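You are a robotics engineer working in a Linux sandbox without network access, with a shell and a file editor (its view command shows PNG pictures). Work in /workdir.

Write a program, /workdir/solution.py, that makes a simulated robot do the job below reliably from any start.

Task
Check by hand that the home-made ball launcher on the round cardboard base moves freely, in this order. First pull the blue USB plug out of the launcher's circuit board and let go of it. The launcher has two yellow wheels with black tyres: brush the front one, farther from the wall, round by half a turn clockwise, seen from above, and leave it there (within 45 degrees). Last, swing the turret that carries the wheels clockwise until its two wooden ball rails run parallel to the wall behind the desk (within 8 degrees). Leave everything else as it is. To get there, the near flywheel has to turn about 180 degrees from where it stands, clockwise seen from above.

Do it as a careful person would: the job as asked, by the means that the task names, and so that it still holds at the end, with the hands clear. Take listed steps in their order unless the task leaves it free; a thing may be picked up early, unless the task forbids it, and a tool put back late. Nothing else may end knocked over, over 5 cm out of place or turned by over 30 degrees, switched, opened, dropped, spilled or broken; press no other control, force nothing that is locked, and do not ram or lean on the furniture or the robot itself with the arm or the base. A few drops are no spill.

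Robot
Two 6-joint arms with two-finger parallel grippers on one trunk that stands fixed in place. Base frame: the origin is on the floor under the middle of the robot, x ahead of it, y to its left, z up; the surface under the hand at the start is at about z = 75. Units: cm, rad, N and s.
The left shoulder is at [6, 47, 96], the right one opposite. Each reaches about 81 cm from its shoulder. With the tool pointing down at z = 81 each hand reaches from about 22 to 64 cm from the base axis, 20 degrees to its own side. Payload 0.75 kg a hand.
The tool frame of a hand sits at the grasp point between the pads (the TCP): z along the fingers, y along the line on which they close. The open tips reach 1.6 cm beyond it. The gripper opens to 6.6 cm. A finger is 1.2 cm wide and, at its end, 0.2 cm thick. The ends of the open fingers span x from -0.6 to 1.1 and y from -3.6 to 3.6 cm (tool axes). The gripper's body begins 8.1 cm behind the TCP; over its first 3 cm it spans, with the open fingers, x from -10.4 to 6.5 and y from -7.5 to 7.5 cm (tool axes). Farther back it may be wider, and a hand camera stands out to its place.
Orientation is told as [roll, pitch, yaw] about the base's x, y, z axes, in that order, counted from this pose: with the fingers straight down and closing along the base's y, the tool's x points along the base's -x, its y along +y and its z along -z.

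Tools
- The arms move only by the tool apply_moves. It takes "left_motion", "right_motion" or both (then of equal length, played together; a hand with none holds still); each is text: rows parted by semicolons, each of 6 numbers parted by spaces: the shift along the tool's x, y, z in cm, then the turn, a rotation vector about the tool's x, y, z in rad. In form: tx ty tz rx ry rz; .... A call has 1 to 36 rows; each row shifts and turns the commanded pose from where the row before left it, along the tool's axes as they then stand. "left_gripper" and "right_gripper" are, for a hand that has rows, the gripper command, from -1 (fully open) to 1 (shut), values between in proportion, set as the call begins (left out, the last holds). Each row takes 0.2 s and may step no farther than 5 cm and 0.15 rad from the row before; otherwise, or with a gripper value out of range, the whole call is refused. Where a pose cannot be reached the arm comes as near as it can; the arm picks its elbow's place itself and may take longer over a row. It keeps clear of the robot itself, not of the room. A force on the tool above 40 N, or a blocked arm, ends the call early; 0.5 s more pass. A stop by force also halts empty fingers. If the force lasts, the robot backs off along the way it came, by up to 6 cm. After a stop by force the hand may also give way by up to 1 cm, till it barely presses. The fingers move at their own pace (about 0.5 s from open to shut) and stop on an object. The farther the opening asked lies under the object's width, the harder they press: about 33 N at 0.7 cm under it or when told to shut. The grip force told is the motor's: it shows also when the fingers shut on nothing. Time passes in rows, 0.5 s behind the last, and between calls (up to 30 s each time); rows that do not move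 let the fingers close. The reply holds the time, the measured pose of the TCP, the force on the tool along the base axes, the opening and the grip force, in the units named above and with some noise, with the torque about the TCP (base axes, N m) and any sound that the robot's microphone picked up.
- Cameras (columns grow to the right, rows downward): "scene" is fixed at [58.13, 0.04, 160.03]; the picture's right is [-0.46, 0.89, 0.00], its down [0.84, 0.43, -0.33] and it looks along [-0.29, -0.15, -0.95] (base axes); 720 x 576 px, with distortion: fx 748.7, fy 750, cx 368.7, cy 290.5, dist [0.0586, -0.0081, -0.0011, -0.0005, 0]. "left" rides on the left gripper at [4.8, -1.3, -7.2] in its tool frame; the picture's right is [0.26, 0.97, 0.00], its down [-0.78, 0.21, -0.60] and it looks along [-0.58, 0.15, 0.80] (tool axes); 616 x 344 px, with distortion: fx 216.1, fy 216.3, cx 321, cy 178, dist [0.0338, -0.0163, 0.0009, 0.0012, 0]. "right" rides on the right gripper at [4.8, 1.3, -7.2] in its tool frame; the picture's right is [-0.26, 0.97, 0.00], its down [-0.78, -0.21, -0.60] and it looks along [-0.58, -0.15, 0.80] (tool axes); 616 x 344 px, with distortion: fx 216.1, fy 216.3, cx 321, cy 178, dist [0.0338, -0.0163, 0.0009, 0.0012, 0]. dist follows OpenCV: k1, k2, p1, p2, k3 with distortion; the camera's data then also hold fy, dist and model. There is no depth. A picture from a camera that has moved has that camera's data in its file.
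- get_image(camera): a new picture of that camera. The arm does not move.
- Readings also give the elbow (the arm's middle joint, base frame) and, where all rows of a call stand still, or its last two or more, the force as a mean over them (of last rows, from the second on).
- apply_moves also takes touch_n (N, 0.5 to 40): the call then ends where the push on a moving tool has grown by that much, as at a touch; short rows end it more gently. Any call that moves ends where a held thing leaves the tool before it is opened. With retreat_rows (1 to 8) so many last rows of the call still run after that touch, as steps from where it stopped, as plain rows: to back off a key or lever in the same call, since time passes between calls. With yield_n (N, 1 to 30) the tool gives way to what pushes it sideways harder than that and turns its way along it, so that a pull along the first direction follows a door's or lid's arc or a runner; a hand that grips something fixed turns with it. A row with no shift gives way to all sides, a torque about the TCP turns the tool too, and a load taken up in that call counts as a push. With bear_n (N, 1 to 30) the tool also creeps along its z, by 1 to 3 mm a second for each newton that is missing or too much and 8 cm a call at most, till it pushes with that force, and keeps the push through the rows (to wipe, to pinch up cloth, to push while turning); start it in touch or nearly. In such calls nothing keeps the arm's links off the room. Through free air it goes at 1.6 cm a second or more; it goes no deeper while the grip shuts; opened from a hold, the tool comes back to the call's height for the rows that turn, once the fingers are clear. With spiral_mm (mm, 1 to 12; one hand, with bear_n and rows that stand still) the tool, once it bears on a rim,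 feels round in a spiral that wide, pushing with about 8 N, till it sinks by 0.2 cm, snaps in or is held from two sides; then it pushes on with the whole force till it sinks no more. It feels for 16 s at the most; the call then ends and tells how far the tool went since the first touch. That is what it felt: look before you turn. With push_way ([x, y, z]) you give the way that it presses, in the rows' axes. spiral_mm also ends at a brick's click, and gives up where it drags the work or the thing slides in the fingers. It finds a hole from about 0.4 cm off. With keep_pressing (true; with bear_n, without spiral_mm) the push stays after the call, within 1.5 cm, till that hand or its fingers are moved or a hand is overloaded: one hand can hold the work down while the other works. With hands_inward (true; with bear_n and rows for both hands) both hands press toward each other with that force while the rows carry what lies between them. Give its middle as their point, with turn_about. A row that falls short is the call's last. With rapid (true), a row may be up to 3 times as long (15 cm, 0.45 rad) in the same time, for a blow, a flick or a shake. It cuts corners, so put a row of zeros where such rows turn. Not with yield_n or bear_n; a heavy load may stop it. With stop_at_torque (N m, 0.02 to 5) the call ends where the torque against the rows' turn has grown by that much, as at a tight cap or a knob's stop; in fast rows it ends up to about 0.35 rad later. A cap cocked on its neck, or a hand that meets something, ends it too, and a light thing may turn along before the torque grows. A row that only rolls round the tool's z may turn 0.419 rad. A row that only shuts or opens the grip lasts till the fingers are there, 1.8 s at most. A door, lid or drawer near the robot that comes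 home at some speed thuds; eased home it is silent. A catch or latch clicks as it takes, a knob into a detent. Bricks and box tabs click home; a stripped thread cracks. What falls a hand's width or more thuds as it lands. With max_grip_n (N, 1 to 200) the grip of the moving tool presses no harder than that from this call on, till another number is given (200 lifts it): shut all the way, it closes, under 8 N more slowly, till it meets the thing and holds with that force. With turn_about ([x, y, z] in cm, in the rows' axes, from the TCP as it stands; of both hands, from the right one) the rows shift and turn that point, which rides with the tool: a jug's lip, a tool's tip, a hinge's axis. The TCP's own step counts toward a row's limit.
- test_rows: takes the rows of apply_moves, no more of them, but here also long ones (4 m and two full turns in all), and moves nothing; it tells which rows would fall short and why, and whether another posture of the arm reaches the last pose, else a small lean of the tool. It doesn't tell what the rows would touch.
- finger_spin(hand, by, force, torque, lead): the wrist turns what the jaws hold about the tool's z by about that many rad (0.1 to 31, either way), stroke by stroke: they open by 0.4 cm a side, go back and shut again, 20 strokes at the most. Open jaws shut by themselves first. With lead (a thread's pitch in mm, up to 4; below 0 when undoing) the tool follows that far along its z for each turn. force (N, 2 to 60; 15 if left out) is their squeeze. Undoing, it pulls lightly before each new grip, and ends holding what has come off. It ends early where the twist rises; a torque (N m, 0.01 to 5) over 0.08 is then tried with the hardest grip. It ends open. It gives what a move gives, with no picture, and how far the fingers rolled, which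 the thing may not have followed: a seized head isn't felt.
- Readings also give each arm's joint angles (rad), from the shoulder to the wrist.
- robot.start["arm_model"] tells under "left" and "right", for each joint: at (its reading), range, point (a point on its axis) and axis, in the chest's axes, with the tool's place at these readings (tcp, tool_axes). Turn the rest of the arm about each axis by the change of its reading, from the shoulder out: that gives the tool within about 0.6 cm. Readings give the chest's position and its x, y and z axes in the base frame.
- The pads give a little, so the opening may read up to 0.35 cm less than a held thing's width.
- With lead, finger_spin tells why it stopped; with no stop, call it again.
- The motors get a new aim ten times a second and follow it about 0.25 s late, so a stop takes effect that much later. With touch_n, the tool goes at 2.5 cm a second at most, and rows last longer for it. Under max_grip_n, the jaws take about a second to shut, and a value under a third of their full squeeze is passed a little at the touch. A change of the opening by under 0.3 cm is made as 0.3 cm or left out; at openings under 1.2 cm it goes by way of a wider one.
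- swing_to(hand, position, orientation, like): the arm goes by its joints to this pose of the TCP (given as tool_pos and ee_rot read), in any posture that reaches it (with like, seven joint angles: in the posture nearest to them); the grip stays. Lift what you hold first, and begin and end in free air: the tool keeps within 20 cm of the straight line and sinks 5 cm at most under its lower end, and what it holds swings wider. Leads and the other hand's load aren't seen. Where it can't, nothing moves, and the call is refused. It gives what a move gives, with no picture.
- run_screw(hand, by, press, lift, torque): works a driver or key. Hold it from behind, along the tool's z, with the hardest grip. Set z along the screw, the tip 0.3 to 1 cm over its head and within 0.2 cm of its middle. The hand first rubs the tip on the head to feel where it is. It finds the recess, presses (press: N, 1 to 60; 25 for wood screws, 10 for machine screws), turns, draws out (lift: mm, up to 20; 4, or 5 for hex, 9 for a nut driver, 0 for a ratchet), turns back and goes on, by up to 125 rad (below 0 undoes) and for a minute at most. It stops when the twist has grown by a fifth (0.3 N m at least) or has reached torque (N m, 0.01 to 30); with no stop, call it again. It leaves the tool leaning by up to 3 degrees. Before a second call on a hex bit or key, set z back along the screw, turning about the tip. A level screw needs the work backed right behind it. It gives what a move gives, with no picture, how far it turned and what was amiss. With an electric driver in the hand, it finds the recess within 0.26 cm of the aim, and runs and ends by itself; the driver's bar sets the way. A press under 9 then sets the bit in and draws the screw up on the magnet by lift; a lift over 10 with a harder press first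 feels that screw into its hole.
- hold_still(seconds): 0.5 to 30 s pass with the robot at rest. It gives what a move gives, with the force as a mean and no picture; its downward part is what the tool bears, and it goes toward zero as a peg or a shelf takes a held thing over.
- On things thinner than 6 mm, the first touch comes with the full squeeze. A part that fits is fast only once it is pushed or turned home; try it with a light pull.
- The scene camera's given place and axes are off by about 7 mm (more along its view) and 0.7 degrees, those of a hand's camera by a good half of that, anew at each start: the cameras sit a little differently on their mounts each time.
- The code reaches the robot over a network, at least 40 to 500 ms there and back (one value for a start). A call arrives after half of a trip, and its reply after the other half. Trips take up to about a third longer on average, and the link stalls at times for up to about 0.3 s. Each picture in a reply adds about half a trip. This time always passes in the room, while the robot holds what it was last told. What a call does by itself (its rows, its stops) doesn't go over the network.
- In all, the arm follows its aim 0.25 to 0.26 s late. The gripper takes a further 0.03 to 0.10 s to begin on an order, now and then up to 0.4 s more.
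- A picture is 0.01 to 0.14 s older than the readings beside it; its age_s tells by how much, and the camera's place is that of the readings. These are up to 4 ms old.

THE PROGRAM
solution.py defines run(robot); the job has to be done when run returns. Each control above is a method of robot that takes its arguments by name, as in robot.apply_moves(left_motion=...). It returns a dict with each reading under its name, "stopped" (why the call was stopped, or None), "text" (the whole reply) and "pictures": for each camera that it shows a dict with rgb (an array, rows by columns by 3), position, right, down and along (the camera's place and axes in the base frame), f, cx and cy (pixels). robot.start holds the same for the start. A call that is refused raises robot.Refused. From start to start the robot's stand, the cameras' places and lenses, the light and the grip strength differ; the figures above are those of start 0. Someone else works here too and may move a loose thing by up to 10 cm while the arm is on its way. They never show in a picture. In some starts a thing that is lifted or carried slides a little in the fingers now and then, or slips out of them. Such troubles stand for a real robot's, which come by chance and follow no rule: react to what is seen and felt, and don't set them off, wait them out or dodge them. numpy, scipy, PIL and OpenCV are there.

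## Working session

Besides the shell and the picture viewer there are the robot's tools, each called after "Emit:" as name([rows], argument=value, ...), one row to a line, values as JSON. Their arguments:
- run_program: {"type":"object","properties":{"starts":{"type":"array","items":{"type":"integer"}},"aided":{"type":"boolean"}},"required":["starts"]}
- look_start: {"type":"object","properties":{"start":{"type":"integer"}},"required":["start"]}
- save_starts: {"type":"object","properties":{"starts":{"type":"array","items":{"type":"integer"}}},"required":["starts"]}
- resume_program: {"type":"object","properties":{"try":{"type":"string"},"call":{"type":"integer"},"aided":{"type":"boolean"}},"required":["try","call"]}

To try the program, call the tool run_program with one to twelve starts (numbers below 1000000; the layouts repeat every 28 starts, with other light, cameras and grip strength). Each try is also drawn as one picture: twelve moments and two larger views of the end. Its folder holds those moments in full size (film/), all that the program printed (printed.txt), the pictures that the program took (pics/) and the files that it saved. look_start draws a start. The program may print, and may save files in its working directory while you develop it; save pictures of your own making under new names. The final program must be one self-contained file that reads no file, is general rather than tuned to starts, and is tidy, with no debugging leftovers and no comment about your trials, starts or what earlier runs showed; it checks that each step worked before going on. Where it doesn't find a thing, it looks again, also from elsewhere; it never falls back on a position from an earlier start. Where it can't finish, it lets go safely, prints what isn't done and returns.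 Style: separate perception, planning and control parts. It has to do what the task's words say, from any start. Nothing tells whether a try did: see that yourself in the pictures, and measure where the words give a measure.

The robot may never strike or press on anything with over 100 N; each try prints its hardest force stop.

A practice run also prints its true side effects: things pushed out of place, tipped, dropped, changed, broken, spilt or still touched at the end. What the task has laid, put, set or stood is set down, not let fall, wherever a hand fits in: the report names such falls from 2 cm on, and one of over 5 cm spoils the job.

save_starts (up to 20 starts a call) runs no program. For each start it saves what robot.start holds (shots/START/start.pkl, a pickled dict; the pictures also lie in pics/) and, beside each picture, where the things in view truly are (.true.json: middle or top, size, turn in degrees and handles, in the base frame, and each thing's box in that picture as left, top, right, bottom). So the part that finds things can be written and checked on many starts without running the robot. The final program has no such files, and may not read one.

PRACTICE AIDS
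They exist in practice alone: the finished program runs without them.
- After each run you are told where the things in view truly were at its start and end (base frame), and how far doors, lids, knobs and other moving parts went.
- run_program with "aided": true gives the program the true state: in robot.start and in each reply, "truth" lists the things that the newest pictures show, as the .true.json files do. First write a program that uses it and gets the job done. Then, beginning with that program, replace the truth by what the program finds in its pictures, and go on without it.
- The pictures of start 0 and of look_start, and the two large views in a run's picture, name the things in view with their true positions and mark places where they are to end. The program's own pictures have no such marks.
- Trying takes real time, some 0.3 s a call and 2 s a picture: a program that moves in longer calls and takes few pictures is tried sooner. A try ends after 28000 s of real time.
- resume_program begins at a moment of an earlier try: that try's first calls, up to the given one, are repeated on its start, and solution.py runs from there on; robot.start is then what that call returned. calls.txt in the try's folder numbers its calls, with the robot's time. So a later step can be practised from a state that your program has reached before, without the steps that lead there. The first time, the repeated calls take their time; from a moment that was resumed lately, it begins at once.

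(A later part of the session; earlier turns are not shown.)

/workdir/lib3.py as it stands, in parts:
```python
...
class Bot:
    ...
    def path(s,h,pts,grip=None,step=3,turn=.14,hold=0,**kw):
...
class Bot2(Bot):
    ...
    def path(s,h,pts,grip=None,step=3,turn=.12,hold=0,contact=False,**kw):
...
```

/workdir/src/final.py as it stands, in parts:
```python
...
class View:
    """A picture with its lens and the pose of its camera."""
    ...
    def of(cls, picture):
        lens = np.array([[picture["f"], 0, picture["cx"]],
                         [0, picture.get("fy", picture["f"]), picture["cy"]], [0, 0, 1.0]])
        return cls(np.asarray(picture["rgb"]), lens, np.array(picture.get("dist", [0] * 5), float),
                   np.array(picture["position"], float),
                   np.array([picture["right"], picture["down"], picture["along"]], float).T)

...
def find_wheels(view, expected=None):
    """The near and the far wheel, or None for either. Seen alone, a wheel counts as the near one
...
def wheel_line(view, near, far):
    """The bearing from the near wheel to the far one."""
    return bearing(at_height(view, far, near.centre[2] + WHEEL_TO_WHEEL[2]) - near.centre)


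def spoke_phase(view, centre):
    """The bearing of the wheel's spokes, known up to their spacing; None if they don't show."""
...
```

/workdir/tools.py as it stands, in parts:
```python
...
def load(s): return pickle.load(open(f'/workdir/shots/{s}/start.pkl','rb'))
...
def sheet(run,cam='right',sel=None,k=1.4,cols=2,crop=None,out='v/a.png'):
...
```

Emit:
run_program(starts=[101,202,303,404,505,606,707,808,909,1010,1111,1212])

```text
start 101: the program ran to its end; ended at 218 s after 135 calls; force stops 0; side effects: none; picture: runs/029_start101/film.png
truly, at the start (base frame, cm): usb plug middle [50.3, -0.9, 76.7], turned -90.0 degrees; near flywheel middle [53.1, 5.1, 90.0], turned to -0.0 degrees (shut 0.0, open 360.0); launcher turret middle [54.3, 17.1, 97.4], turned to 20.0 degrees (shut 0.0, open 30.0); jumper wire middle [42.3, 12.7, 74.6]; jumper wire middle [42.0, 13.6, 74.1]; jumper wire middle [47.9, 11.5, 76.6]; jumper wire middle [47.5, 15.1, 75.9]; jumper wire middle [51.5, -0.6, 83.3]; jumper wire middle [46.8, 17.7, 75.2]; jumper wire middle [52.9, 4.8, 81.0]; jumper wire middle [52.0, -1.9, 83.2]; jumper wire middle [48.6, 3.1, 75.8]; jumper wire middle [49.2, 0.0, 77.6]; jumper wire middle [48.4, 0.1, 76.3]; far flywheel middle [63.0, 8.7, 90.2], turned to -0.0 degrees (shut 0.0, open 360.0); AA battery middle [57.4, 18.8, 76.6], turned -92.0 degrees
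truly, at the end (base frame, cm): usb plug middle [47.1, -0.7, 76.2], turned -89.0 degrees; near flywheel middle [52.5, 7.1, 90.0], turned to -170.1 degrees (shut 0.0, open 360.0); launcher turret middle [57.2, 18.2, 97.4], turned to 3.3 degrees (shut 0.0, open 30.0); jumper wire middle [50.6, 0.4, 83.3]; jumper wire middle [51.3, -1.0, 82.9]; jumper wire middle [42.0, 12.8, 75.5]; jumper wire middle [46.8, 17.7, 75.2]; jumper wire middle [47.4, 15.1, 75.9]; jumper wire middle [41.9, 13.6, 74.0]; string of hot glue middle [49.2, 26.3, 75.3], turned -90.0 degrees; jumper wire middle [47.8, 11.7, 76.7]; jumper wire middle [49.0, -0.4, 77.5]; jumper wire middle [50.1, -9.2, 75.5]; jumper wire middle [48.3, 0.2, 76.2]; jumper wire middle [52.8, 4.8, 81.0]; jumper wire middle [54.4, -11.1, 76.2]
truly, parts that move: near flywheel turns from 0 (shut) to 360 (open) degrees: -0 at the start, -170.1 to 0.3 on the way, -170.1 at the end; launcher turret turns from 0 (shut) to 30 (open) degrees: 20 at the start, 3.3 to 21.6 on the way, 3.3 at the end; far flywheel turns from 0 (shut) to 360 (open) degrees: -0 at the start, -0 to 0.1 on the way, 0.1 at the end
Done: the plug is out, the wheel has turned by 170 degrees and the rails lie 2 degrees off the wall's line.

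start 202: the program ran to its end; ended at 189 s after 116 calls; force stops 0; side effects: none; picture: runs/029_start202/film.png
truly, at the start (base frame, cm): usb plug middle [45.3, -5.9, 76.7], turned -90.0 degrees; near flywheel middle [48.1, 0.1, 90.0], turned to -0.0 degrees (shut 0.0, open 360.0); launcher turret middle [49.3, 12.1, 97.4], turned to 20.0 degrees (shut 0.0, open 30.0); jumper wire middle [42.9, 6.5, 76.6]; jumper wire middle [42.5, 10.1, 75.9]; jumper wire middle [37.3, 7.7, 74.6]; jumper wire middle [41.8, 12.7, 75.2]; jumper wire middle [37.0, 8.6, 74.1]; jumper wire middle [47.9, -0.2, 81.0]; jumper wire middle [46.5, -5.7, 83.3]; far flywheel middle [58.0, 3.6, 90.2], turned to -0.0 degrees (shut 0.0, open 360.0); jumper wire middle [47.0, -6.9, 83.2]; jumper wire middle [43.6, -1.9, 75.8]; jumper wire middle [44.2, -5.0, 77.6]; AA battery middle [52.4, 13.8, 76.6], turned -92.0 degrees; jumper wire middle [43.4, -4.9, 76.3]
truly, at the end (base frame, cm): usb plug middle [42.3, -6.3, 76.2], turned -99.0 degrees; near flywheel middle [47.4, 2.1, 90.0], turned to -166.3 degrees (shut 0.0, open 360.0); launcher turret middle [52.3, 13.1, 97.4], turned to 2.4 degrees (shut 0.0, open 30.0); jumper wire middle [45.5, -4.6, 83.3]; jumper wire middle [46.2, -6.1, 82.8]; jumper wire middle [37.0, 7.9, 75.3]; jumper wire middle [41.8, 12.6, 75.2]; jumper wire middle [42.4, 10.1, 75.9]; string of hot glue middle [44.2, 21.3, 75.3], turned -90.0 degrees; jumper wire middle [36.9, 8.3, 74.0]; jumper wire middle [42.8, 6.7, 76.7]; jumper wire middle [44.0, -5.4, 77.5]; jumper wire middle [45.0, -14.3, 75.5]; jumper wire middle [43.2, -4.9, 76.2]; jumper wire middle [47.7, -0.3, 81.0]; jumper wire middle [43.4, -1.9, 75.8]
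truly, parts that move: near flywheel turns from 0 (shut) to 360 (open) degrees: -0 at the start, -166.3 to 2.3 on the way, -166.3 at the end; launcher turret turns from 0 (shut) to 30 (open) degrees: 20 at the start, 2.4 to 20.5 on the way, 2.4 at the end; far flywheel turns from 0 (shut) to 360 (open) degrees: -0 at the start, -0.3 to -0 on the way, -0.3 at the end
Done: the plug is out, the wheel has turned by 165 degrees and the rails lie 1 degrees off the wall's line.

start 303: the program ran to its end; ended at 267 s after 130 calls; force stops 0; side effects: none; picture: runs/029_start303/film.png
truly, at the start (base frame, cm): usb plug middle [50.3, -0.9, 76.7], turned -90.0 degrees; near flywheel middle [53.1, 5.1, 90.0], turned to -0.0 degrees (shut 0.0, open 360.0); launcher turret middle [54.3, 17.1, 97.4], turned to 20.0 degrees (shut 0.0, open 30.0); jumper wire middle [52.0, -1.9, 83.2]; jumper wire middle [42.3, 12.7, 74.6]; jumper wire middle [51.5, -0.7, 83.3]; jumper wire middle [42.0, 13.6, 74.1]; jumper wire middle [47.9, 11.5, 76.6]; jumper wire middle [47.5, 15.1, 75.9]; jumper wire middle [46.8, 17.7, 75.2]; jumper wire middle [50.2, -9.2, 75.5]; jumper wire middle [52.9, 4.8, 81.0]; jumper wire middle [54.6, -11.1, 76.2]; hot glue stick middle [56.8, -18.9, 76.3], turned -16.0 degrees; hot glue stick middle [57.1, -17.7, 76.3], turned -16.0 degrees; hot glue stick middle [57.4, -16.5, 76.3], turned -16.0 degrees
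truly, at the end (base frame, cm): usb plug middle [47.3, -1.0, 76.3], turned -92.0 degrees; near flywheel middle [52.5, 7.2, 90.0], turned to -168.7 degrees (shut 0.0, open 360.0); launcher turret middle [57.5, 18.2, 97.4], turned to 1.5 degrees (shut 0.0, open 30.0); jumper wire middle [50.7, 0.5, 83.3]; jumper wire middle [51.4, -1.1, 82.8]; jumper wire middle [46.9, 17.8, 75.3]; jumper wire middle [42.1, 12.6, 75.2]; jumper wire middle [47.5, 15.0, 75.9]; string of hot glue middle [49.2, 26.3, 75.3], turned -90.0 degrees; jumper wire middle [42.0, 13.5, 74.0]; jumper wire middle [49.1, -0.4, 77.5]; jumper wire middle [47.9, 11.4, 76.6]; jumper wire middle [50.2, -9.3, 75.5]; jumper wire middle [48.4, 0.2, 76.3]; jumper wire middle [52.9, 4.7, 81.0]; jumper wire middle [54.5, -11.1, 76.2]
truly, parts that move: near flywheel turns from 0 (shut) to 360 (open) degrees: -0 at the start, -168.7 to 0.1 on the way, -168.7 at the end; launcher turret turns from 0 (shut) to 30 (open) degrees: 20 at the start, 1.5 to 22.1 on the way, 1.5 at the end; far flywheel turns from 0 (shut) to 360 (open) degrees: -0 at the start, -0.2 to 0.1 on the way, -0.2 at the end
Done: the plug is out, the wheel has turned by 168 degrees and the rails lie 1 degrees off the wall's line.

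start 404: the program ran to its end; ended at 222 s after 128 calls; force stops 0; side effects: none; picture: runs/029_start404/film.png
truly, at the start (base frame, cm): usb plug middle [50.3, -5.9, 76.7], turned -90.0 degrees; near flywheel middle [53.1, 0.1, 90.0], turned to -0.0 degrees (shut 0.0, open 360.0); launcher turret middle [54.3, 12.1, 97.4], turned to 20.0 degrees (shut 0.0, open 30.0); jumper wire middle [51.5, -5.7, 83.3]; jumper wire middle [52.0, -6.9, 83.2]; jumper wire middle [49.2, -5.0, 77.6]; jumper wire middle [50.2, -14.2, 75.5]; jumper wire middle [42.3, 7.7, 74.6]; jumper wire middle [48.4, -4.9, 76.3]; jumper wire middle [42.0, 8.6, 74.1]; jumper wire middle [47.9, 6.5, 76.6]; jumper wire middle [52.9, -0.2, 81.0]; jumper wire middle [47.5, 10.1, 75.9]; jumper wire middle [46.8, 12.7, 75.2]; jumper wire middle [48.6, -1.9, 75.8]; jumper wire middle [54.6, -16.1, 76.2]
truly, at the end (base frame, cm): usb plug middle [47.2, -6.2, 76.2], turned -99.0 degrees; near flywheel middle [52.4, 2.1, 90.0], turned to -171.2 degrees (shut 0.0, open 360.0); launcher turret middle [57.4, 13.1, 97.4], turned to 1.6 degrees (shut 0.0, open 30.0); jumper wire middle [50.5, -4.6, 83.3]; jumper wire middle [51.2, -6.1, 82.8]; jumper wire middle [46.8, 12.9, 75.3]; string of hot glue middle [49.2, 21.3, 75.3], turned -90.0 degrees; jumper wire middle [47.4, 10.0, 75.9]; jumper wire middle [42.1, 7.8, 74.6]; jumper wire middle [41.9, 8.6, 74.0]; jumper wire middle [49.0, -5.3, 77.5]; jumper wire middle [47.8, 6.3, 76.6]; jumper wire middle [50.0, -14.3, 75.5]; jumper wire middle [48.2, -4.8, 76.2]; jumper wire middle [52.7, -0.3, 81.0]; jumper wire middle [48.4, -1.9, 75.8]
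truly, parts that move: near flywheel turns from 0 (shut) to 360 (open) degrees: -0 at the start, -171.2 to 0.9 on the way, -171.2 at the end; launcher turret turns from 0 (shut) to 30 (open) degrees: 20 at the start, 1.6 to 20.7 on the way, 1.6 at the end; far flywheel turns from 0 (shut) to 360 (open) degrees: -0 at the start, -0 to -0 on the way, -0 at the end
Done: the plug is out, the wheel has turned by 170 degrees and the rails lie 1 degrees off the wall's line.

start 505: the program ran to its end; ended at 210 s after 107 calls; force stops 0; side effects: none; picture: runs/029_start505/film.png
truly, at the start (base frame, cm): usb plug middle [50.3, -5.9, 76.7], turned -90.0 degrees; near flywheel middle [53.1, 0.1, 90.0], turned to -0.0 degrees (shut 0.0, open 360.0); launcher turret middle [54.3, 12.1, 97.4], turned to 20.0 degrees (shut 0.0, open 30.0); jumper wire middle [42.3, 7.7, 74.6]; jumper wire middle [47.9, 6.5, 76.6]; jumper wire middle [42.0, 8.6, 74.1]; jumper wire middle [51.5, -5.7, 83.3]; jumper wire middle [47.5, 10.1, 75.9]; jumper wire middle [52.9, -0.2, 81.0]; jumper wire middle [46.8, 12.7, 75.2]; jumper wire middle [52.0, -6.9, 83.2]; jumper wire middle [48.6, -1.9, 75.8]; jumper wire middle [49.2, -5.0, 77.6]; far flywheel middle [63.0, 3.6, 90.2], turned to -0.0 degrees (shut 0.0, open 360.0); jumper wire middle [48.4, -4.9, 76.3]; AA battery middle [57.4, 13.8, 76.6], turned -92.0 degrees
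truly, at the end (base frame, cm): usb plug middle [47.1, -5.7, 76.3], turned -92.0 degrees; near flywheel middle [52.4, 2.2, 90.0], turned to -165.0 degrees (shut 0.0, open 360.0); launcher turret middle [57.5, 13.2, 97.4], turned to 1.5 degrees (shut 0.0, open 30.0); jumper wire middle [50.5, -4.5, 83.3]; jumper wire middle [51.2, -6.0, 82.8]; jumper wire middle [46.8, 12.8, 75.0]; string of hot glue middle [49.2, 21.3, 75.3], turned -90.0 degrees; jumper wire middle [47.4, 10.1, 75.9]; jumper wire middle [42.2, 7.9, 74.5]; jumper wire middle [41.9, 8.7, 74.1]; jumper wire middle [49.0, -5.2, 77.5]; jumper wire middle [47.7, 6.6, 76.6]; jumper wire middle [49.9, -14.2, 75.5]; jumper wire middle [48.2, -4.8, 76.3]; jumper wire middle [52.7, -0.2, 81.0]; jumper wire middle [54.3, -16.1, 76.2]
truly, parts that move: near flywheel turns from 0 (shut) to 360 (open) degrees: -0 at the start, -165 to 0.9 on the way, -165 at the end; launcher turret turns from 0 (shut) to 30 (open) degrees: 20 at the start, 1.5 to 20.7 on the way, 1.5 at the end; far flywheel turns from 0 (shut) to 360 (open) degrees: -0 at the start, -0.2 to -0 on the way, -0.2 at the end
Done: the plug is out, the wheel has turned by 164 degrees and the rails lie 1 degrees off the wall's line.

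start 606: the program ran to its end; ended at 191 s after 114 calls; force stops 0; side effects: none; picture: runs/029_start606/film.png
truly, at the start (base frame, cm): usb plug middle [50.3, -5.9, 76.7], turned -90.0 degrees; near flywheel middle [53.1, 0.1, 90.0], turned to -0.0 degrees (shut 0.0, open 360.0); launcher turret middle [54.3, 12.1, 97.4], turned to 20.0 degrees (shut 0.0, open 30.0); jumper wire middle [42.3, 7.7, 74.6]; jumper wire middle [51.5, -5.7, 83.3]; jumper wire middle [47.9, 6.5, 76.6]; jumper wire middle [42.0, 8.6, 74.1]; jumper wire middle [52.9, -0.2, 81.0]; jumper wire middle [47.5, 10.1, 75.9]; jumper wire middle [52.0, -6.9, 83.2]; jumper wire middle [46.8, 12.7, 75.2]; jumper wire middle [49.2, -5.0, 77.6]; jumper wire middle [48.6, -1.9, 75.8]; far flywheel middle [63.0, 3.6, 90.2], turned to -0.0 degrees (shut 0.0, open 360.0); jumper wire middle [48.4, -4.9, 76.3]; AA battery middle [57.4, 13.8, 76.6], turned -92.0 degrees
truly, at the end (base frame, cm): usb plug middle [47.0, -5.6, 76.3], turned -90.0 degrees; near flywheel middle [52.4, 2.0, 90.0], turned to -170.9 degrees (shut 0.0, open 360.0); launcher turret middle [57.2, 13.1, 97.4], turned to 2.9 degrees (shut 0.0, open 30.0); jumper wire middle [50.5, -4.6, 83.3]; jumper wire middle [51.1, -6.1, 82.8]; jumper wire middle [46.8, 12.7, 75.2]; jumper wire middle [42.0, 7.5, 74.8]; jumper wire middle [47.4, 10.0, 75.9]; string of hot glue middle [49.2, 21.3, 75.3], turned -90.0 degrees; jumper wire middle [41.9, 8.6, 74.0]; jumper wire middle [48.9, -5.3, 77.5]; jumper wire middle [47.7, 6.6, 76.6]; jumper wire middle [49.8, -14.3, 75.5]; jumper wire middle [48.1, -5.0, 76.2]; jumper wire middle [52.6, -0.3, 81.0]; jumper wire middle [54.2, -16.2, 76.2]
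truly, parts that move: near flywheel turns from 0 (shut) to 360 (open) degrees: -0 at the start, -170.9 to 2.1 on the way, -170.9 at the end; launcher turret turns from 0 (shut) to 30 (open) degrees: 20 at the start, 2.9 to 20.6 on the way, 2.9 at the end; far flywheel turns from 0 (shut) to 360 (open) degrees: -0 at the start, -0 to -0 on the way, 0 at the end
Done: the plug is out, the wheel has turned by 171 degrees and the rails lie 1 degrees off the wall's line.

start 707: the program ran to its end; ended at 194 s after 114 calls; force stops 0; side effects: none; picture: runs/029_start707/film.png
truly, at the start (base frame, cm): usb plug middle [50.3, -5.9, 76.7], turned -90.0 degrees; near flywheel middle [53.1, 0.1, 90.0], turned to -0.0 degrees (shut 0.0, open 360.0); launcher turret middle [54.3, 12.1, 97.4], turned to 20.0 degrees (shut 0.0, open 30.0); jumper wire middle [42.3, 7.7, 74.6]; jumper wire middle [47.9, 6.5, 76.6]; jumper wire middle [42.0, 8.6, 74.1]; jumper wire middle [51.5, -5.7, 83.3]; jumper wire middle [47.5, 10.1, 75.9]; jumper wire middle [52.9, -0.2, 81.0]; jumper wire middle [46.8, 12.7, 75.2]; jumper wire middle [52.0, -6.9, 83.2]; jumper wire middle [48.6, -1.9, 75.8]; jumper wire middle [49.2, -5.0, 77.6]; far flywheel middle [63.0, 3.6, 90.2], turned to -0.0 degrees (shut 0.0, open 360.0); jumper wire middle [48.4, -4.9, 76.3]; AA battery middle [57.4, 13.8, 76.6], turned -92.0 degrees
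truly, at the end (base frame, cm): usb plug middle [47.1, -6.1, 76.2], turned -93.0 degrees; near flywheel middle [52.6, 2.1, 90.0], turned to -174.8 degrees (shut 0.0, open 360.0); launcher turret middle [57.3, 13.2, 97.4], turned to 2.6 degrees (shut 0.0, open 30.0); jumper wire middle [50.8, -4.6, 83.3]; jumper wire middle [51.5, -6.0, 82.8]; jumper wire middle [46.8, 12.7, 75.2]; jumper wire middle [47.5, 10.0, 75.9]; jumper wire middle [42.2, 6.9, 75.1]; string of hot glue middle [49.2, 21.3, 75.3], turned -90.0 degrees; jumper wire middle [42.0, 8.5, 74.0]; jumper wire middle [47.9, 6.6, 76.6]; jumper wire middle [49.3, -5.5, 77.5]; jumper wire middle [50.4, -14.2, 75.5]; jumper wire middle [48.5, -4.9, 76.3]; jumper wire middle [53.0, -0.2, 81.0]; jumper wire middle [54.7, -16.1, 76.3]
truly, parts that move: near flywheel turns from 0 (shut) to 360 (open) degrees: -0 at the start, -174.8 to -0 on the way, -174.8 at the end; launcher turret turns from 0 (shut) to 30 (open) degrees: 20 at the start, 2.6 to 25.5 on the way, 2.6 at the end; far flywheel turns from 0 (shut) to 360 (open) degrees: -0 at the start, -3.9 to -0 on the way, -3.9 at the end
Done: the plug is out, the wheel has turned by 171 degrees and the rails lie 1 degrees off the wall's line.

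start 808: the program ran to its end; ended at 261 s after 142 calls; force stops 0; side effects: none; picture: runs/029_start808/film.png
truly, at the start (base frame, cm): usb plug middle [50.3, -0.9, 76.7], turned -90.0 degrees; near flywheel middle [53.1, 5.1, 90.0], turned to -0.0 degrees (shut 0.0, open 360.0); launcher turret middle [54.3, 17.1, 97.4], turned to 20.0 degrees (shut 0.0, open 30.0); jumper wire middle [51.5, -0.7, 83.3]; jumper wire middle [42.3, 12.7, 74.6]; jumper wire middle [47.9, 11.5, 76.6]; jumper wire middle [42.0, 13.6, 74.1]; jumper wire middle [52.0, -1.9, 83.2]; jumper wire middle [52.9, 4.8, 81.0]; jumper wire middle [47.5, 15.1, 75.9]; jumper wire middle [46.8, 17.7, 75.2]; jumper wire middle [49.2, 0.0, 77.6]; jumper wire middle [48.6, 3.1, 75.8]; jumper wire middle [48.4, 0.1, 76.3]; far flywheel middle [63.0, 8.6, 90.2], turned to -0.0 degrees (shut 0.0, open 360.0); jumper wire middle [50.2, -9.2, 75.5]
truly, at the end (base frame, cm): usb plug middle [47.3, -0.8, 76.3], turned -90.0 degrees; near flywheel middle [52.6, 7.2, 90.0], turned to -168.5 degrees (shut 0.0, open 360.0); launcher turret middle [57.4, 18.2, 97.4], turned to 2.1 degrees (shut 0.0, open 30.0); jumper wire middle [50.7, 0.5, 83.3]; jumper wire middle [51.4, -1.0, 82.8]; jumper wire middle [42.0, 12.6, 75.3]; jumper wire middle [46.8, 17.7, 75.2]; jumper wire middle [47.5, 15.1, 75.9]; string of hot glue middle [49.2, 26.3, 75.3], turned -90.0 degrees; jumper wire middle [42.0, 13.5, 74.0]; jumper wire middle [49.2, -0.4, 77.5]; jumper wire middle [47.9, 11.5, 76.7]; jumper wire middle [50.2, -9.2, 75.5]; jumper wire middle [48.4, 0.1, 76.3]; jumper wire middle [52.9, 4.8, 81.0]; jumper wire middle [54.6, -11.1, 76.2]
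truly, parts that move: near flywheel turns from 0 (shut) to 360 (open) degrees: -0 at the start, -168.5 to -0 on the way, -168.5 at the end; launcher turret turns from 0 (shut) to 30 (open) degrees: 20 at the start, 2.1 to 20.5 on the way, 2.1 at the end; far flywheel turns from 0 (shut) to 360 (open) degrees: -0 at the start, -0 to 0.4 on the way, 0.1 at the end
Done: the plug is out, the wheel has turned by 167 degrees and the rails lie 1 degrees off the wall's line.

start 909: the program ran to its end; ended at 234 s after 138 calls; force stops 0; side effects: none; picture: runs/029_start909/film.png
truly, at the start (base frame, cm): usb plug middle [50.3, -0.9, 76.7], turned -90.0 degrees; near flywheel middle [53.1, 5.1, 90.0], turned to -0.0 degrees (shut 0.0, open 360.0); launcher turret middle [54.3, 17.1, 97.4], turned to 20.0 degrees (shut 0.0, open 30.0); jumper wire middle [51.5, -0.7, 83.3]; jumper wire middle [52.0, -1.9, 83.2]; jumper wire middle [42.3, 12.7, 74.6]; jumper wire middle [42.0, 13.6, 74.1]; jumper wire middle [47.9, 11.5, 76.6]; jumper wire middle [52.9, 4.8, 81.0]; jumper wire middle [47.5, 15.1, 75.9]; jumper wire middle [49.2, 0.0, 77.6]; jumper wire middle [46.8, 17.7, 75.2]; jumper wire middle [48.6, 3.1, 75.8]; jumper wire middle [48.4, 0.1, 76.3]; jumper wire middle [50.2, -9.2, 75.5]; far flywheel middle [63.0, 8.6, 90.2], turned to -0.0 degrees (shut 0.0, open 360.0)
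truly, at the end (base frame, cm): usb plug middle [47.2, -1.0, 76.2], turned -94.0 degrees; near flywheel middle [52.4, 7.2, 90.0], turned to -166.5 degrees (shut 0.0, open 360.0); launcher turret middle [57.4, 18.2, 97.4], turned to 2.2 degrees (shut 0.0, open 30.0); jumper wire middle [50.5, 0.5, 83.3]; jumper wire middle [51.2, -1.0, 82.8]; jumper wire middle [42.1, 12.7, 75.0]; jumper wire middle [46.8, 17.7, 75.2]; jumper wire middle [47.4, 15.2, 75.9]; jumper wire middle [41.9, 13.7, 74.0]; jumper wire middle [47.8, 11.7, 76.6]; jumper wire middle [48.9, -0.2, 77.5]; jumper wire middle [49.9, -9.2, 75.5]; jumper wire middle [48.2, 0.2, 76.2]; jumper wire middle [52.7, 4.8, 81.0]; jumper wire middle [54.2, -11.1, 76.2]; jumper wire middle [48.4, 3.2, 75.8]
truly, parts that move: near flywheel turns from 0 (shut) to 360 (open) degrees: -0 at the start, -166.6 to -0 on the way, -166.5 at the end; launcher turret turns from 0 (shut) to 30 (open) degrees: 20 at the start, 2.2 to 20.6 on the way, 2.2 at the end; far flywheel turns from 0 (shut) to 360 (open) degrees: -0 at the start, -0 to 0.2 on the way, 0.2 at the end
Done: the plug is out, the wheel has turned by 166 degrees and the rails lie 1 degrees off the wall's line.

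start 1010: the program ran to its end; ended at 243 s after 125 calls; force stops 0; side effects: none; picture: runs/029_start1010/film.png
truly, at the start (base frame, cm): usb plug middle [50.3, -0.9, 76.7], turned -90.0 degrees; near flywheel middle [53.1, 5.1, 90.0], turned to -0.0 degrees (shut 0.0, open 360.0); launcher turret middle [54.3, 17.1, 97.4], turned to 20.0 degrees (shut 0.0, open 30.0); jumper wire middle [52.0, -1.9, 83.2]; jumper wire middle [51.5, -0.6, 83.3]; jumper wire middle [50.2, -9.2, 75.5]; jumper wire middle [49.2, 0.0, 77.6]; jumper wire middle [48.4, 0.1, 76.3]; jumper wire middle [54.6, -11.0, 76.2]; jumper wire middle [52.9, 4.8, 81.0]; jumper wire middle [48.6, 3.1, 75.8]; jumper wire middle [42.3, 12.7, 74.6]; jumper wire middle [42.0, 13.6, 74.1]; jumper wire middle [47.9, 11.5, 76.6]; hot glue stick middle [56.8, -18.8, 76.3], turned -16.0 degrees; hot glue stick middle [57.1, -17.7, 76.3], turned -16.0 degrees
truly, at the end (base frame, cm): usb plug middle [47.3, -1.0, 76.2], turned -94.0 degrees; near flywheel middle [52.4, 7.1, 90.0], turned to -176.9 degrees (shut 0.0, open 360.0); launcher turret middle [57.2, 18.2, 97.4], turned to 2.9 degrees (shut 0.0, open 30.0); jumper wire middle [50.6, 0.5, 83.3]; jumper wire middle [51.2, -1.0, 82.8]; jumper wire middle [46.8, 17.7, 75.2]; jumper wire middle [42.1, 12.4, 75.0]; jumper wire middle [47.4, 15.2, 75.9]; string of hot glue middle [49.2, 26.3, 75.3], turned -90.0 degrees; jumper wire middle [41.9, 13.7, 74.0]; jumper wire middle [49.0, -0.2, 77.5]; jumper wire middle [50.0, -9.1, 75.5]; jumper wire middle [47.8, 11.6, 76.6]; jumper wire middle [48.2, 0.2, 76.2]; jumper wire middle [52.7, 4.9, 81.0]; jumper wire middle [54.3, -11.0, 76.2]
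truly, parts that move: near flywheel turns from 0 (shut) to 360 (open) degrees: -0 at the start, -176.9 to -0 on the way, -176.9 at the end; launcher turret turns from 0 (shut) to 30 (open) degrees: 20 at the start, 2.9 to 21 on the way, 2.9 at the end; far flywheel turns from 0 (shut) to 360 (open) degrees: -0 at the start, -0.8 to -0 on the way, -0.8 at the end
Done: the plug is out, the wheel has turned by 177 degrees and the rails lie 2 degrees off the wall's line.

start 1111: the program ran to its end; ended at 229 s after 120 calls; force stops 0; side effects: none; picture: runs/029_start1111/film.png
truly, at the start (base frame, cm): usb plug middle [50.3, -0.9, 76.7], turned -90.0 degrees; near flywheel middle [53.1, 5.1, 90.0], turned to -0.0 degrees (shut 0.0, open 360.0); launcher turret middle [54.3, 17.1, 97.4], turned to 20.0 degrees (shut 0.0, open 30.0); jumper wire middle [51.5, -0.6, 83.3]; jumper wire middle [52.0, -1.9, 83.2]; jumper wire middle [42.3, 12.7, 74.6]; jumper wire middle [42.0, 13.6, 74.1]; jumper wire middle [47.9, 11.5, 76.6]; jumper wire middle [47.5, 15.1, 75.9]; jumper wire middle [46.8, 17.7, 75.2]; jumper wire middle [52.9, 4.8, 81.0]; jumper wire middle [49.2, 0.0, 77.6]; jumper wire middle [50.2, -9.2, 75.5]; jumper wire middle [48.4, 0.1, 76.3]; far flywheel middle [63.0, 8.7, 90.2], turned to -0.0 degrees (shut 0.0, open 360.0); jumper wire middle [48.6, 3.1, 75.8]
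truly, at the end (base frame, cm): usb plug middle [47.2, -0.7, 76.3], turned -92.0 degrees; near flywheel middle [52.6, 7.1, 90.0], turned to -171.1 degrees (shut 0.0, open 360.0); launcher turret middle [57.3, 18.2, 97.4], turned to 2.8 degrees (shut 0.0, open 30.0); jumper wire middle [50.7, 0.4, 83.3]; jumper wire middle [51.4, -1.0, 82.8]; jumper wire middle [46.8, 17.8, 75.2]; string of hot glue middle [49.2, 26.3, 75.3], turned -90.0 degrees; jumper wire middle [47.5, 15.1, 75.9]; jumper wire middle [42.2, 12.5, 74.9]; jumper wire middle [42.0, 13.6, 74.0]; jumper wire middle [49.2, -0.2, 77.5]; jumper wire middle [47.9, 11.4, 76.6]; jumper wire middle [50.2, -9.2, 75.5]; jumper wire middle [48.4, 0.2, 76.3]; jumper wire middle [52.9, 4.8, 81.0]; jumper wire middle [54.6, -11.1, 76.2]
truly, parts that move: near flywheel turns from 0 (shut) to 360 (open) degrees: -0 at the start, -171.1 to -0 on the way, -171.1 at the end; launcher turret turns from 0 (shut) to 30 (open) degrees: 20 at the start, 2.8 to 21.2 on the way, 2.8 at the end; far flywheel turns from 0 (shut) to 360 (open) degrees: -0 at the start, -2.7 to -0 on the way, -2.7 at the end
Done: the plug is out, the wheel has turned by 170 degrees and the rails lie 2 degrees off the wall's line.

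start 1212: the program ran to its end; ended at 213 s after 129 calls; force stops 0; side effects: none; picture: runs/029_start1212/film.png
truly, at the start (base frame, cm): usb plug middle [50.3, -0.9, 76.7], turned -90.0 degrees; near flywheel middle [53.1, 5.1, 90.0], turned to -0.0 degrees (shut 0.0, open 360.0); launcher turret middle [54.3, 17.1, 97.4], turned to 20.0 degrees (shut 0.0, open 30.0); jumper wire middle [52.0, -1.9, 83.2]; jumper wire middle [51.5, -0.6, 83.3]; jumper wire middle [42.3, 12.7, 74.6]; jumper wire middle [42.0, 13.6, 74.1]; jumper wire middle [47.9, 11.5, 76.6]; jumper wire middle [47.5, 15.1, 75.9]; jumper wire middle [46.8, 17.7, 75.2]; jumper wire middle [52.9, 4.8, 81.0]; jumper wire middle [50.2, -9.2, 75.5]; jumper wire middle [49.2, 0.0, 77.6]; jumper wire middle [48.4, 0.1, 76.3]; jumper wire middle [48.6, 3.1, 75.8]; far flywheel middle [63.0, 8.7, 90.2], turned to -0.0 degrees (shut 0.0, open 360.0)
truly, at the end (base frame, cm): usb plug middle [47.1, -0.8, 76.3], turned -93.0 degrees; near flywheel middle [52.5, 7.1, 90.0], turned to -170.0 degrees (shut 0.0, open 360.0); launcher turret middle [57.3, 18.1, 97.4], turned to 2.2 degrees (shut 0.0, open 30.0); jumper wire middle [50.6, 0.4, 83.3]; jumper wire middle [51.3, -1.1, 82.8]; jumper wire middle [46.8, 17.8, 75.2]; jumper wire middle [47.4, 15.0, 75.9]; string of hot glue middle [49.2, 26.3, 75.3], turned -90.0 degrees; jumper wire middle [42.1, 12.8, 74.6]; jumper wire middle [41.9, 13.6, 74.0]; jumper wire middle [49.0, -0.2, 77.5]; jumper wire middle [47.8, 11.5, 76.6]; jumper wire middle [50.0, -9.3, 75.5]; jumper wire middle [48.3, 0.1, 76.3]; jumper wire middle [52.8, 4.7, 81.0]; jumper wire middle [54.4, -11.1, 76.2]
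truly, parts that move: near flywheel turns from 0 (shut) to 360 (open) degrees: -0 at the start, -170 to 2.4 on the way, -170 at the end; launcher turret turns from 0 (shut) to 30 (open) degrees: 20 at the start, 2.2 to 21.4 on the way, 2.2 at the end; far flywheel turns from 0 (shut) to 360 (open) degrees: -0 at the start, -0.2 to -0 on the way, -0.2 at the end
Done: the plug is out, the wheel has turned by 169 degrees and the rails lie 1 degrees off the wall's line.
```

View /workdir/runs/029_start707/film.png

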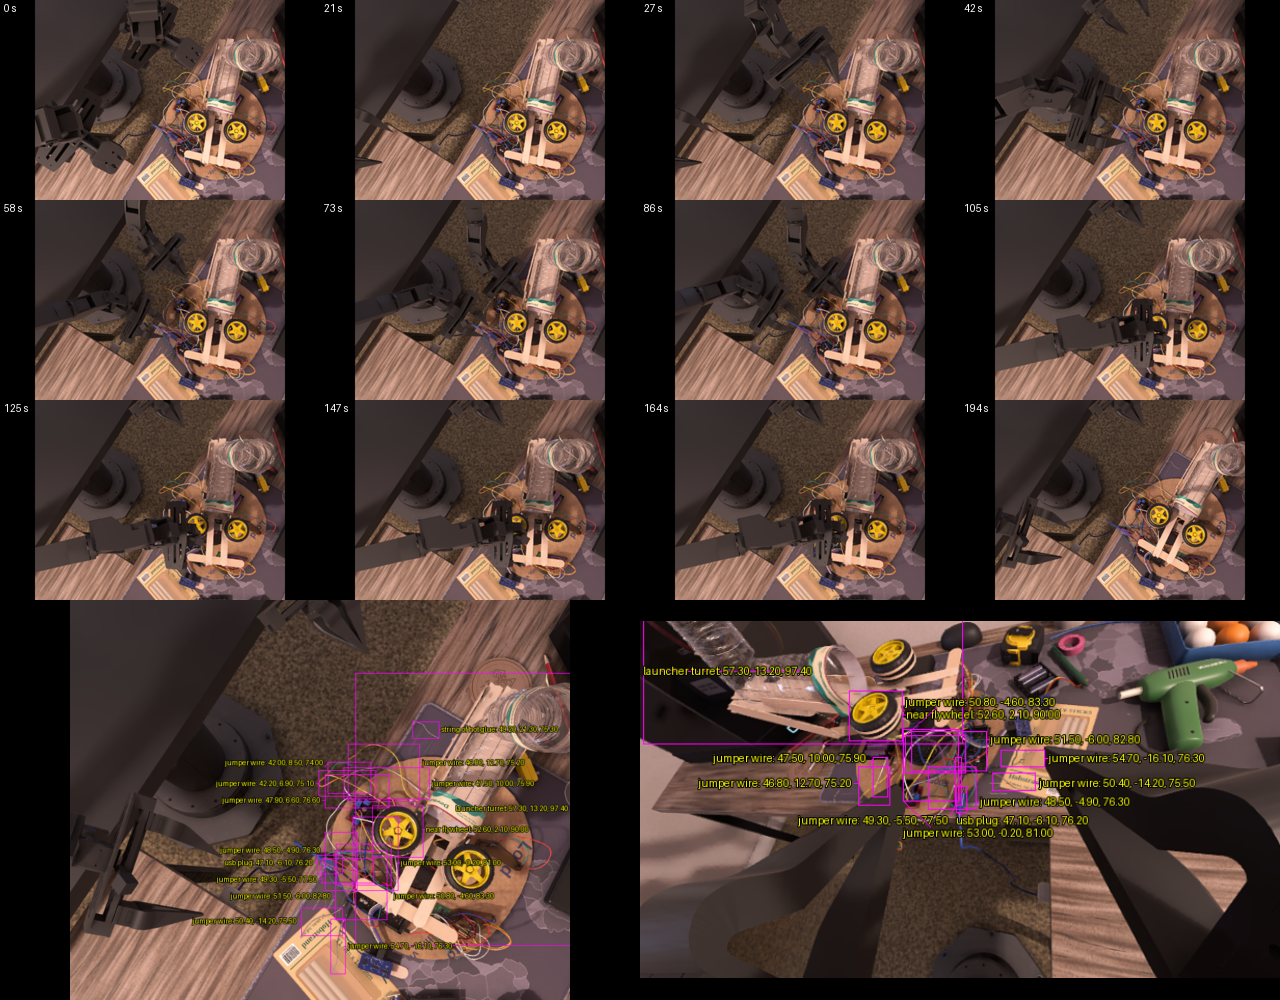

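View /workdir/runs/029_start1111/film.png

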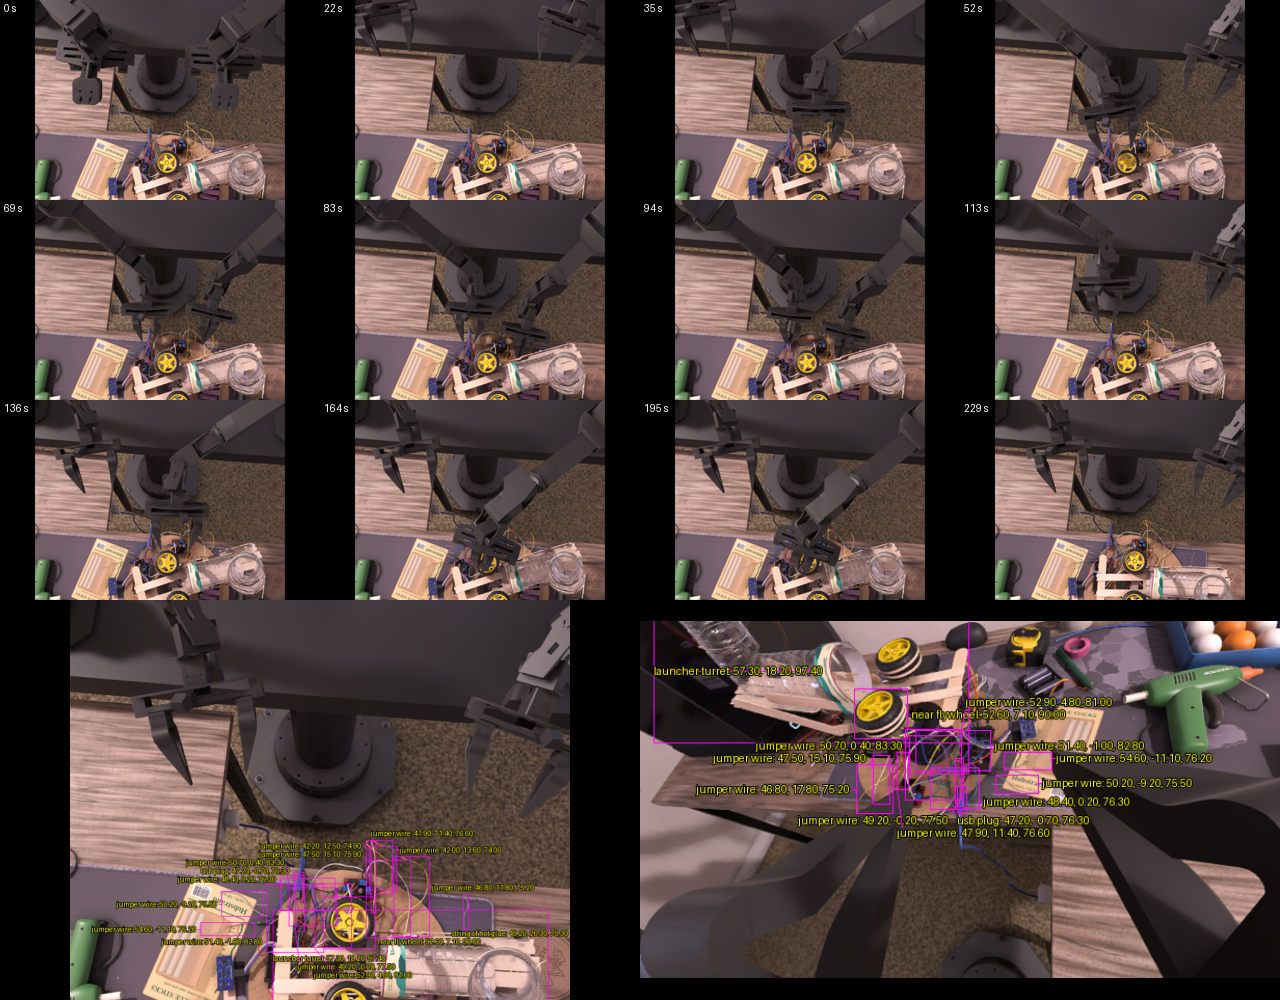

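```bash
cd /workdir && cut -c1-110 runs/029_start707/calls.txt | sed -n '1,5p;55,120p'; ls runs/029_start707/pics | grep png | tr '\n' ' '
```

```text
1 8.0 s apply_moves
2 10.9 s apply_moves
3 18.9 s apply_moves
4 21.2 s apply_moves
5 21.3 s get_image
55 94.0 s apply_moves
56 97.3 s apply_moves
57 99.2 s apply_moves
58 99.4 s get_image
59 101.0 s apply_moves
60 101.1 s get_image
61 103.6 s apply_moves
62 104.9 s apply_moves
63 106.4 s apply_moves
64 108.2 s apply_moves
65 110.3 s apply_moves
66 111.8 s apply_moves
67 114.1 s apply_moves
68 114.3 s get_image
69 117.0 s apply_moves
70 118.5 s apply_moves
71 119.8 s apply_moves
72 121.6 s apply_moves
73 123.7 s apply_moves
74 125.2 s apply_moves
75 127.7 s apply_moves
76 127.9 s get_image
77 130.6 s apply_moves
78 131.9 s apply_moves
79 133.8 s apply_moves
80 135.7 s apply_moves
81 137.8 s apply_moves
82 139.2 s apply_moves
83 141.4 s apply_moves
84 141.5 s get_image
85 144.0 s apply_moves
86 145.5 s apply_moves
87 147.1 s apply_moves
88 148.9 s apply_moves
89 151.2 s apply_moves
90 152.6 s apply_moves
91 155.2 s apply_moves
92 155.3 s get_image
93 158.0 s apply_moves
94 159.5 s apply_moves
95 160.6 s apply_moves
96 162.1 s apply_moves
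97 163.9 s apply_moves
98 166.1 s apply_moves
99 167.5 s apply_moves
100 169.9 s apply_moves
101 170.0 s get_image
102 171.4 s apply_moves
103 171.6 s get_image
104 174.1 s apply_moves
105 175.8 s apply_moves
106 177.5 s apply_moves
107 180.2 s apply_moves
108 183.1 s apply_moves
109 185.2 s apply_moves
110 186.9 s apply_moves
111 188.6 s apply_moves
112 190.5 s apply_moves
113 190.7 s get_image
114 194.1 s apply_moves
000_left.png 000_right.png 000_scene.png 007_scene.png 008_scene.png 010_left.png 013_left.png 015_left.png 018_left.png 020_scene.png 022_right.png 025_right.png 027_right.png 030_right.png 032_scene.png 034_right.png 036_right.png 041_scene.png 048_right.png 051_right.png 062_right.png 064_right.png 071_right.png 073_right.png 083_right.png 093_right.png 103_right.png 113_right.png 123_right.png 125_right.png 137_right.png 
```

```bash
cd /workdir && cat > t_line.py <<'E'
import sys,glob,json,cv2,numpy as np
sys.path.insert(0,'src'); import final as F
np.set_printoptions(precision=1,suppress=True)
for run in sys.argv[1:]:
    print(run)
    for f in sorted(glob.glob(f'runs/{run}/pics/*.png')):
        with open(f[:-3]+'json') as h: p=json.load(h)
        p['rgb']=cv2.imread(f)[:,:,::-1].copy(); v=F.View.of(p)
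        n,fa=F.find_wheels(v)
        if fa:
            l=F.wheel_line(v,n,fa); ph=[F.spoke_phase(v,w.centre) for w in (n,fa)]
            print(' ',f.split('/')[-1],n.centre,'line %.1f'%(l/F.DEG),'phases',[None if q is None else round(((q-l)/F.DEG)%72,1) for q in ph])
E
python t_line.py 029_start707 029_start1111 2>&1 | head -60
```

```text
029_start707
  000_scene.png [52.8 -0.9 92. ] line 20.6 phases [np.float64(33.4), np.float64(58.9)]
  007_scene.png [52.8 -0.9 92.1] line 20.6 phases [np.float64(33.5), np.float64(58.8)]
  008_scene.png [52.8 -0.9 92.1] line 20.6 phases [np.float64(33.5), np.float64(58.8)]
  013_left.png [53.3  0.1 90.6] line 21.9 phases [np.float64(33.5), np.float64(58.3)]
  015_left.png [53.7  0.5 90.3] line 22.2 phases [np.float64(34.0), np.float64(58.8)]
  018_left.png [53.8  0.4 90.3] line 22.1 phases [np.float64(33.8), np.float64(58.7)]
  020_scene.png [52.8 -0.9 92.1] line 20.6 phases [np.float64(33.5), np.float64(58.8)]
  022_right.png [52.   0.8 91.1] line 21.9 phases [np.float64(33.5), np.float64(56.1)]
  025_right.png [52.6  0.6 91.8] line 21.7 phases [np.float64(34.0), np.float64(57.8)]
  027_right.png [52.5  0.9 91.5] line 21.8 phases [np.float64(33.8), np.float64(60.0)]
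  030_right.png [52.5  0.8 91.3] line 21.9 phases [np.float64(32.3), np.float64(58.8)]
  032_scene.png [52.8 -0.9 92.1] line 20.6 phases [np.float64(33.5), np.float64(58.8)]
  041_scene.png [52.8 -0.9 92.1] line 20.6 phases [np.float64(33.5), np.float64(58.9)]
  071_right.png [52.9  0.2 91.3] line 27.4 phases [np.float64(29.6), np.float64(54.9)]
  073_right.png [52.9  0.2 91.3] line 27.5 phases [np.float64(28.3), np.float64(55.4)]
  083_right.png [52.8  0.2 91.3] line 27.4 phases [np.float64(66.5), np.float64(54.5)]
  093_right.png [52.9  0.3 91.2] line 27.3 phases [np.float64(30.6), np.float64(55.1)]
  103_right.png [52.8  0.2 91.3] line 27.6 phases [np.float64(63.3), np.float64(54.7)]
  113_right.png [52.8  0.4 91.2] line 25.9 phases [np.float64(29.0), np.float64(54.6)]
  123_right.png [52.8  0.4 91.3] line 26.1 phases [np.float64(2.9), np.float64(54.7)]
  125_right.png [52.8  0.3 91.3] line 26.1 phases [np.float64(2.9), np.float64(54.6)]
  137_right.png [52.   2.8 91.3] line 4.7 phases [np.float64(2.2), np.float64(53.9)]
029_start1111
  013_left.png [53.1  6.1 90.6] line 22.7 phases [np.float64(33.3), np.float64(58.2)]
  015_left.png [53.8  7.  90. ] line 23.7 phases [np.float64(32.5), None]
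  018_left.png [53.7  6.6 90.3] line 23.6 phases [np.float64(32.9), np.float64(57.4)]
  022_right.png [53.7  3.5 91.5] line 17.8 phases [np.float64(32.5), np.float64(56.9)]
  025_right.png [53.3  3.9 90.6] line 17.8 phases [np.float64(33.7), np.float64(57.2)]
  027_right.png [53.6  3.7 90.6] line 18.0 phases [np.float64(33.0), np.float64(58.2)]
  030_right.png [53.7  4.  90.7] line 17.6 phases [np.float64(32.4), np.float64(57.6)]
  076_right.png [53.8  3.9 90.8] line 18.6 phases [np.float64(31.2), np.float64(57.2)]
  080_left.png [53.7  6.5 90.2] line 24.7 phases [np.float64(31.9), np.float64(57.2)]
  089_left.png [53.7  6.6 90.3] line 23.7 phases [np.float64(2.2), np.float64(56.9)]
  099_left.png [53.6  6.9 90.3] line 21.6 phases [np.float64(45.2), np.float64(56.9)]
  109_left.png [53.7  6.6 90.3] line 24.0 phases [np.float64(1.5), np.float64(54.8)]
  118_left.png [53.7  6.7 90.3] line 23.4 phases [np.float64(40.4), np.float64(55.8)]
  129_left.png [53.7  6.6 90.3] line 23.9 phases [np.float64(6.4), np.float64(55.0)]
  132_right.png [53.8  4.1 90.7] line 17.7 phases [np.float64(5.4), np.float64(55.7)]
  145_right.png [53.1  6.1 90.7] line 0.0 phases [np.float64(5.8), np.float64(55.5)]
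```

```bash
cd /workdir && ls runs/029_start707/film; python -c "
from tools import *
sheet('029_start707','right',sel=[5,6,7,8,9,10],k=1.3,cols=2,out='v/a.png')
"; sed -n 30,56p runs/029_start707/calls.txt | tr '\n' ';'
```

```text
00_0s.png
01_21s.png
02_27s.png
03_42s.png
04_58s.png
05_73s.png
06_86s.png
07_105s.png
08_125s.png
09_147s.png
10_164s.png
11_194s.png
30 55.1 s get_image;31 58.3 s apply_moves;32 59.9 s apply_moves;33 61.1 s apply_moves;34 61.3 s get_image;35 63.6 s apply_moves;36 65.5 s apply_moves;37 67.4 s apply_moves;38 69.3 s apply_moves;39 71.0 s apply_moves;40 71.1 s get_image;41 72.9 s apply_moves;42 73.1 s get_image;43 74.7 s apply_moves;44 76.0 s apply_moves;45 77.9 s apply_moves;46 79.5 s apply_moves;47 81.0 s apply_moves;48 82.7 s apply_moves;49 84.2 s apply_moves;50 85.7 s apply_moves;51 85.9 s get_image;52 87.5 s apply_moves;53 87.7 s get_image;54 89.7 s apply_moves;55 94.0 s apply_moves;56 97.3 s apply_moves;
```

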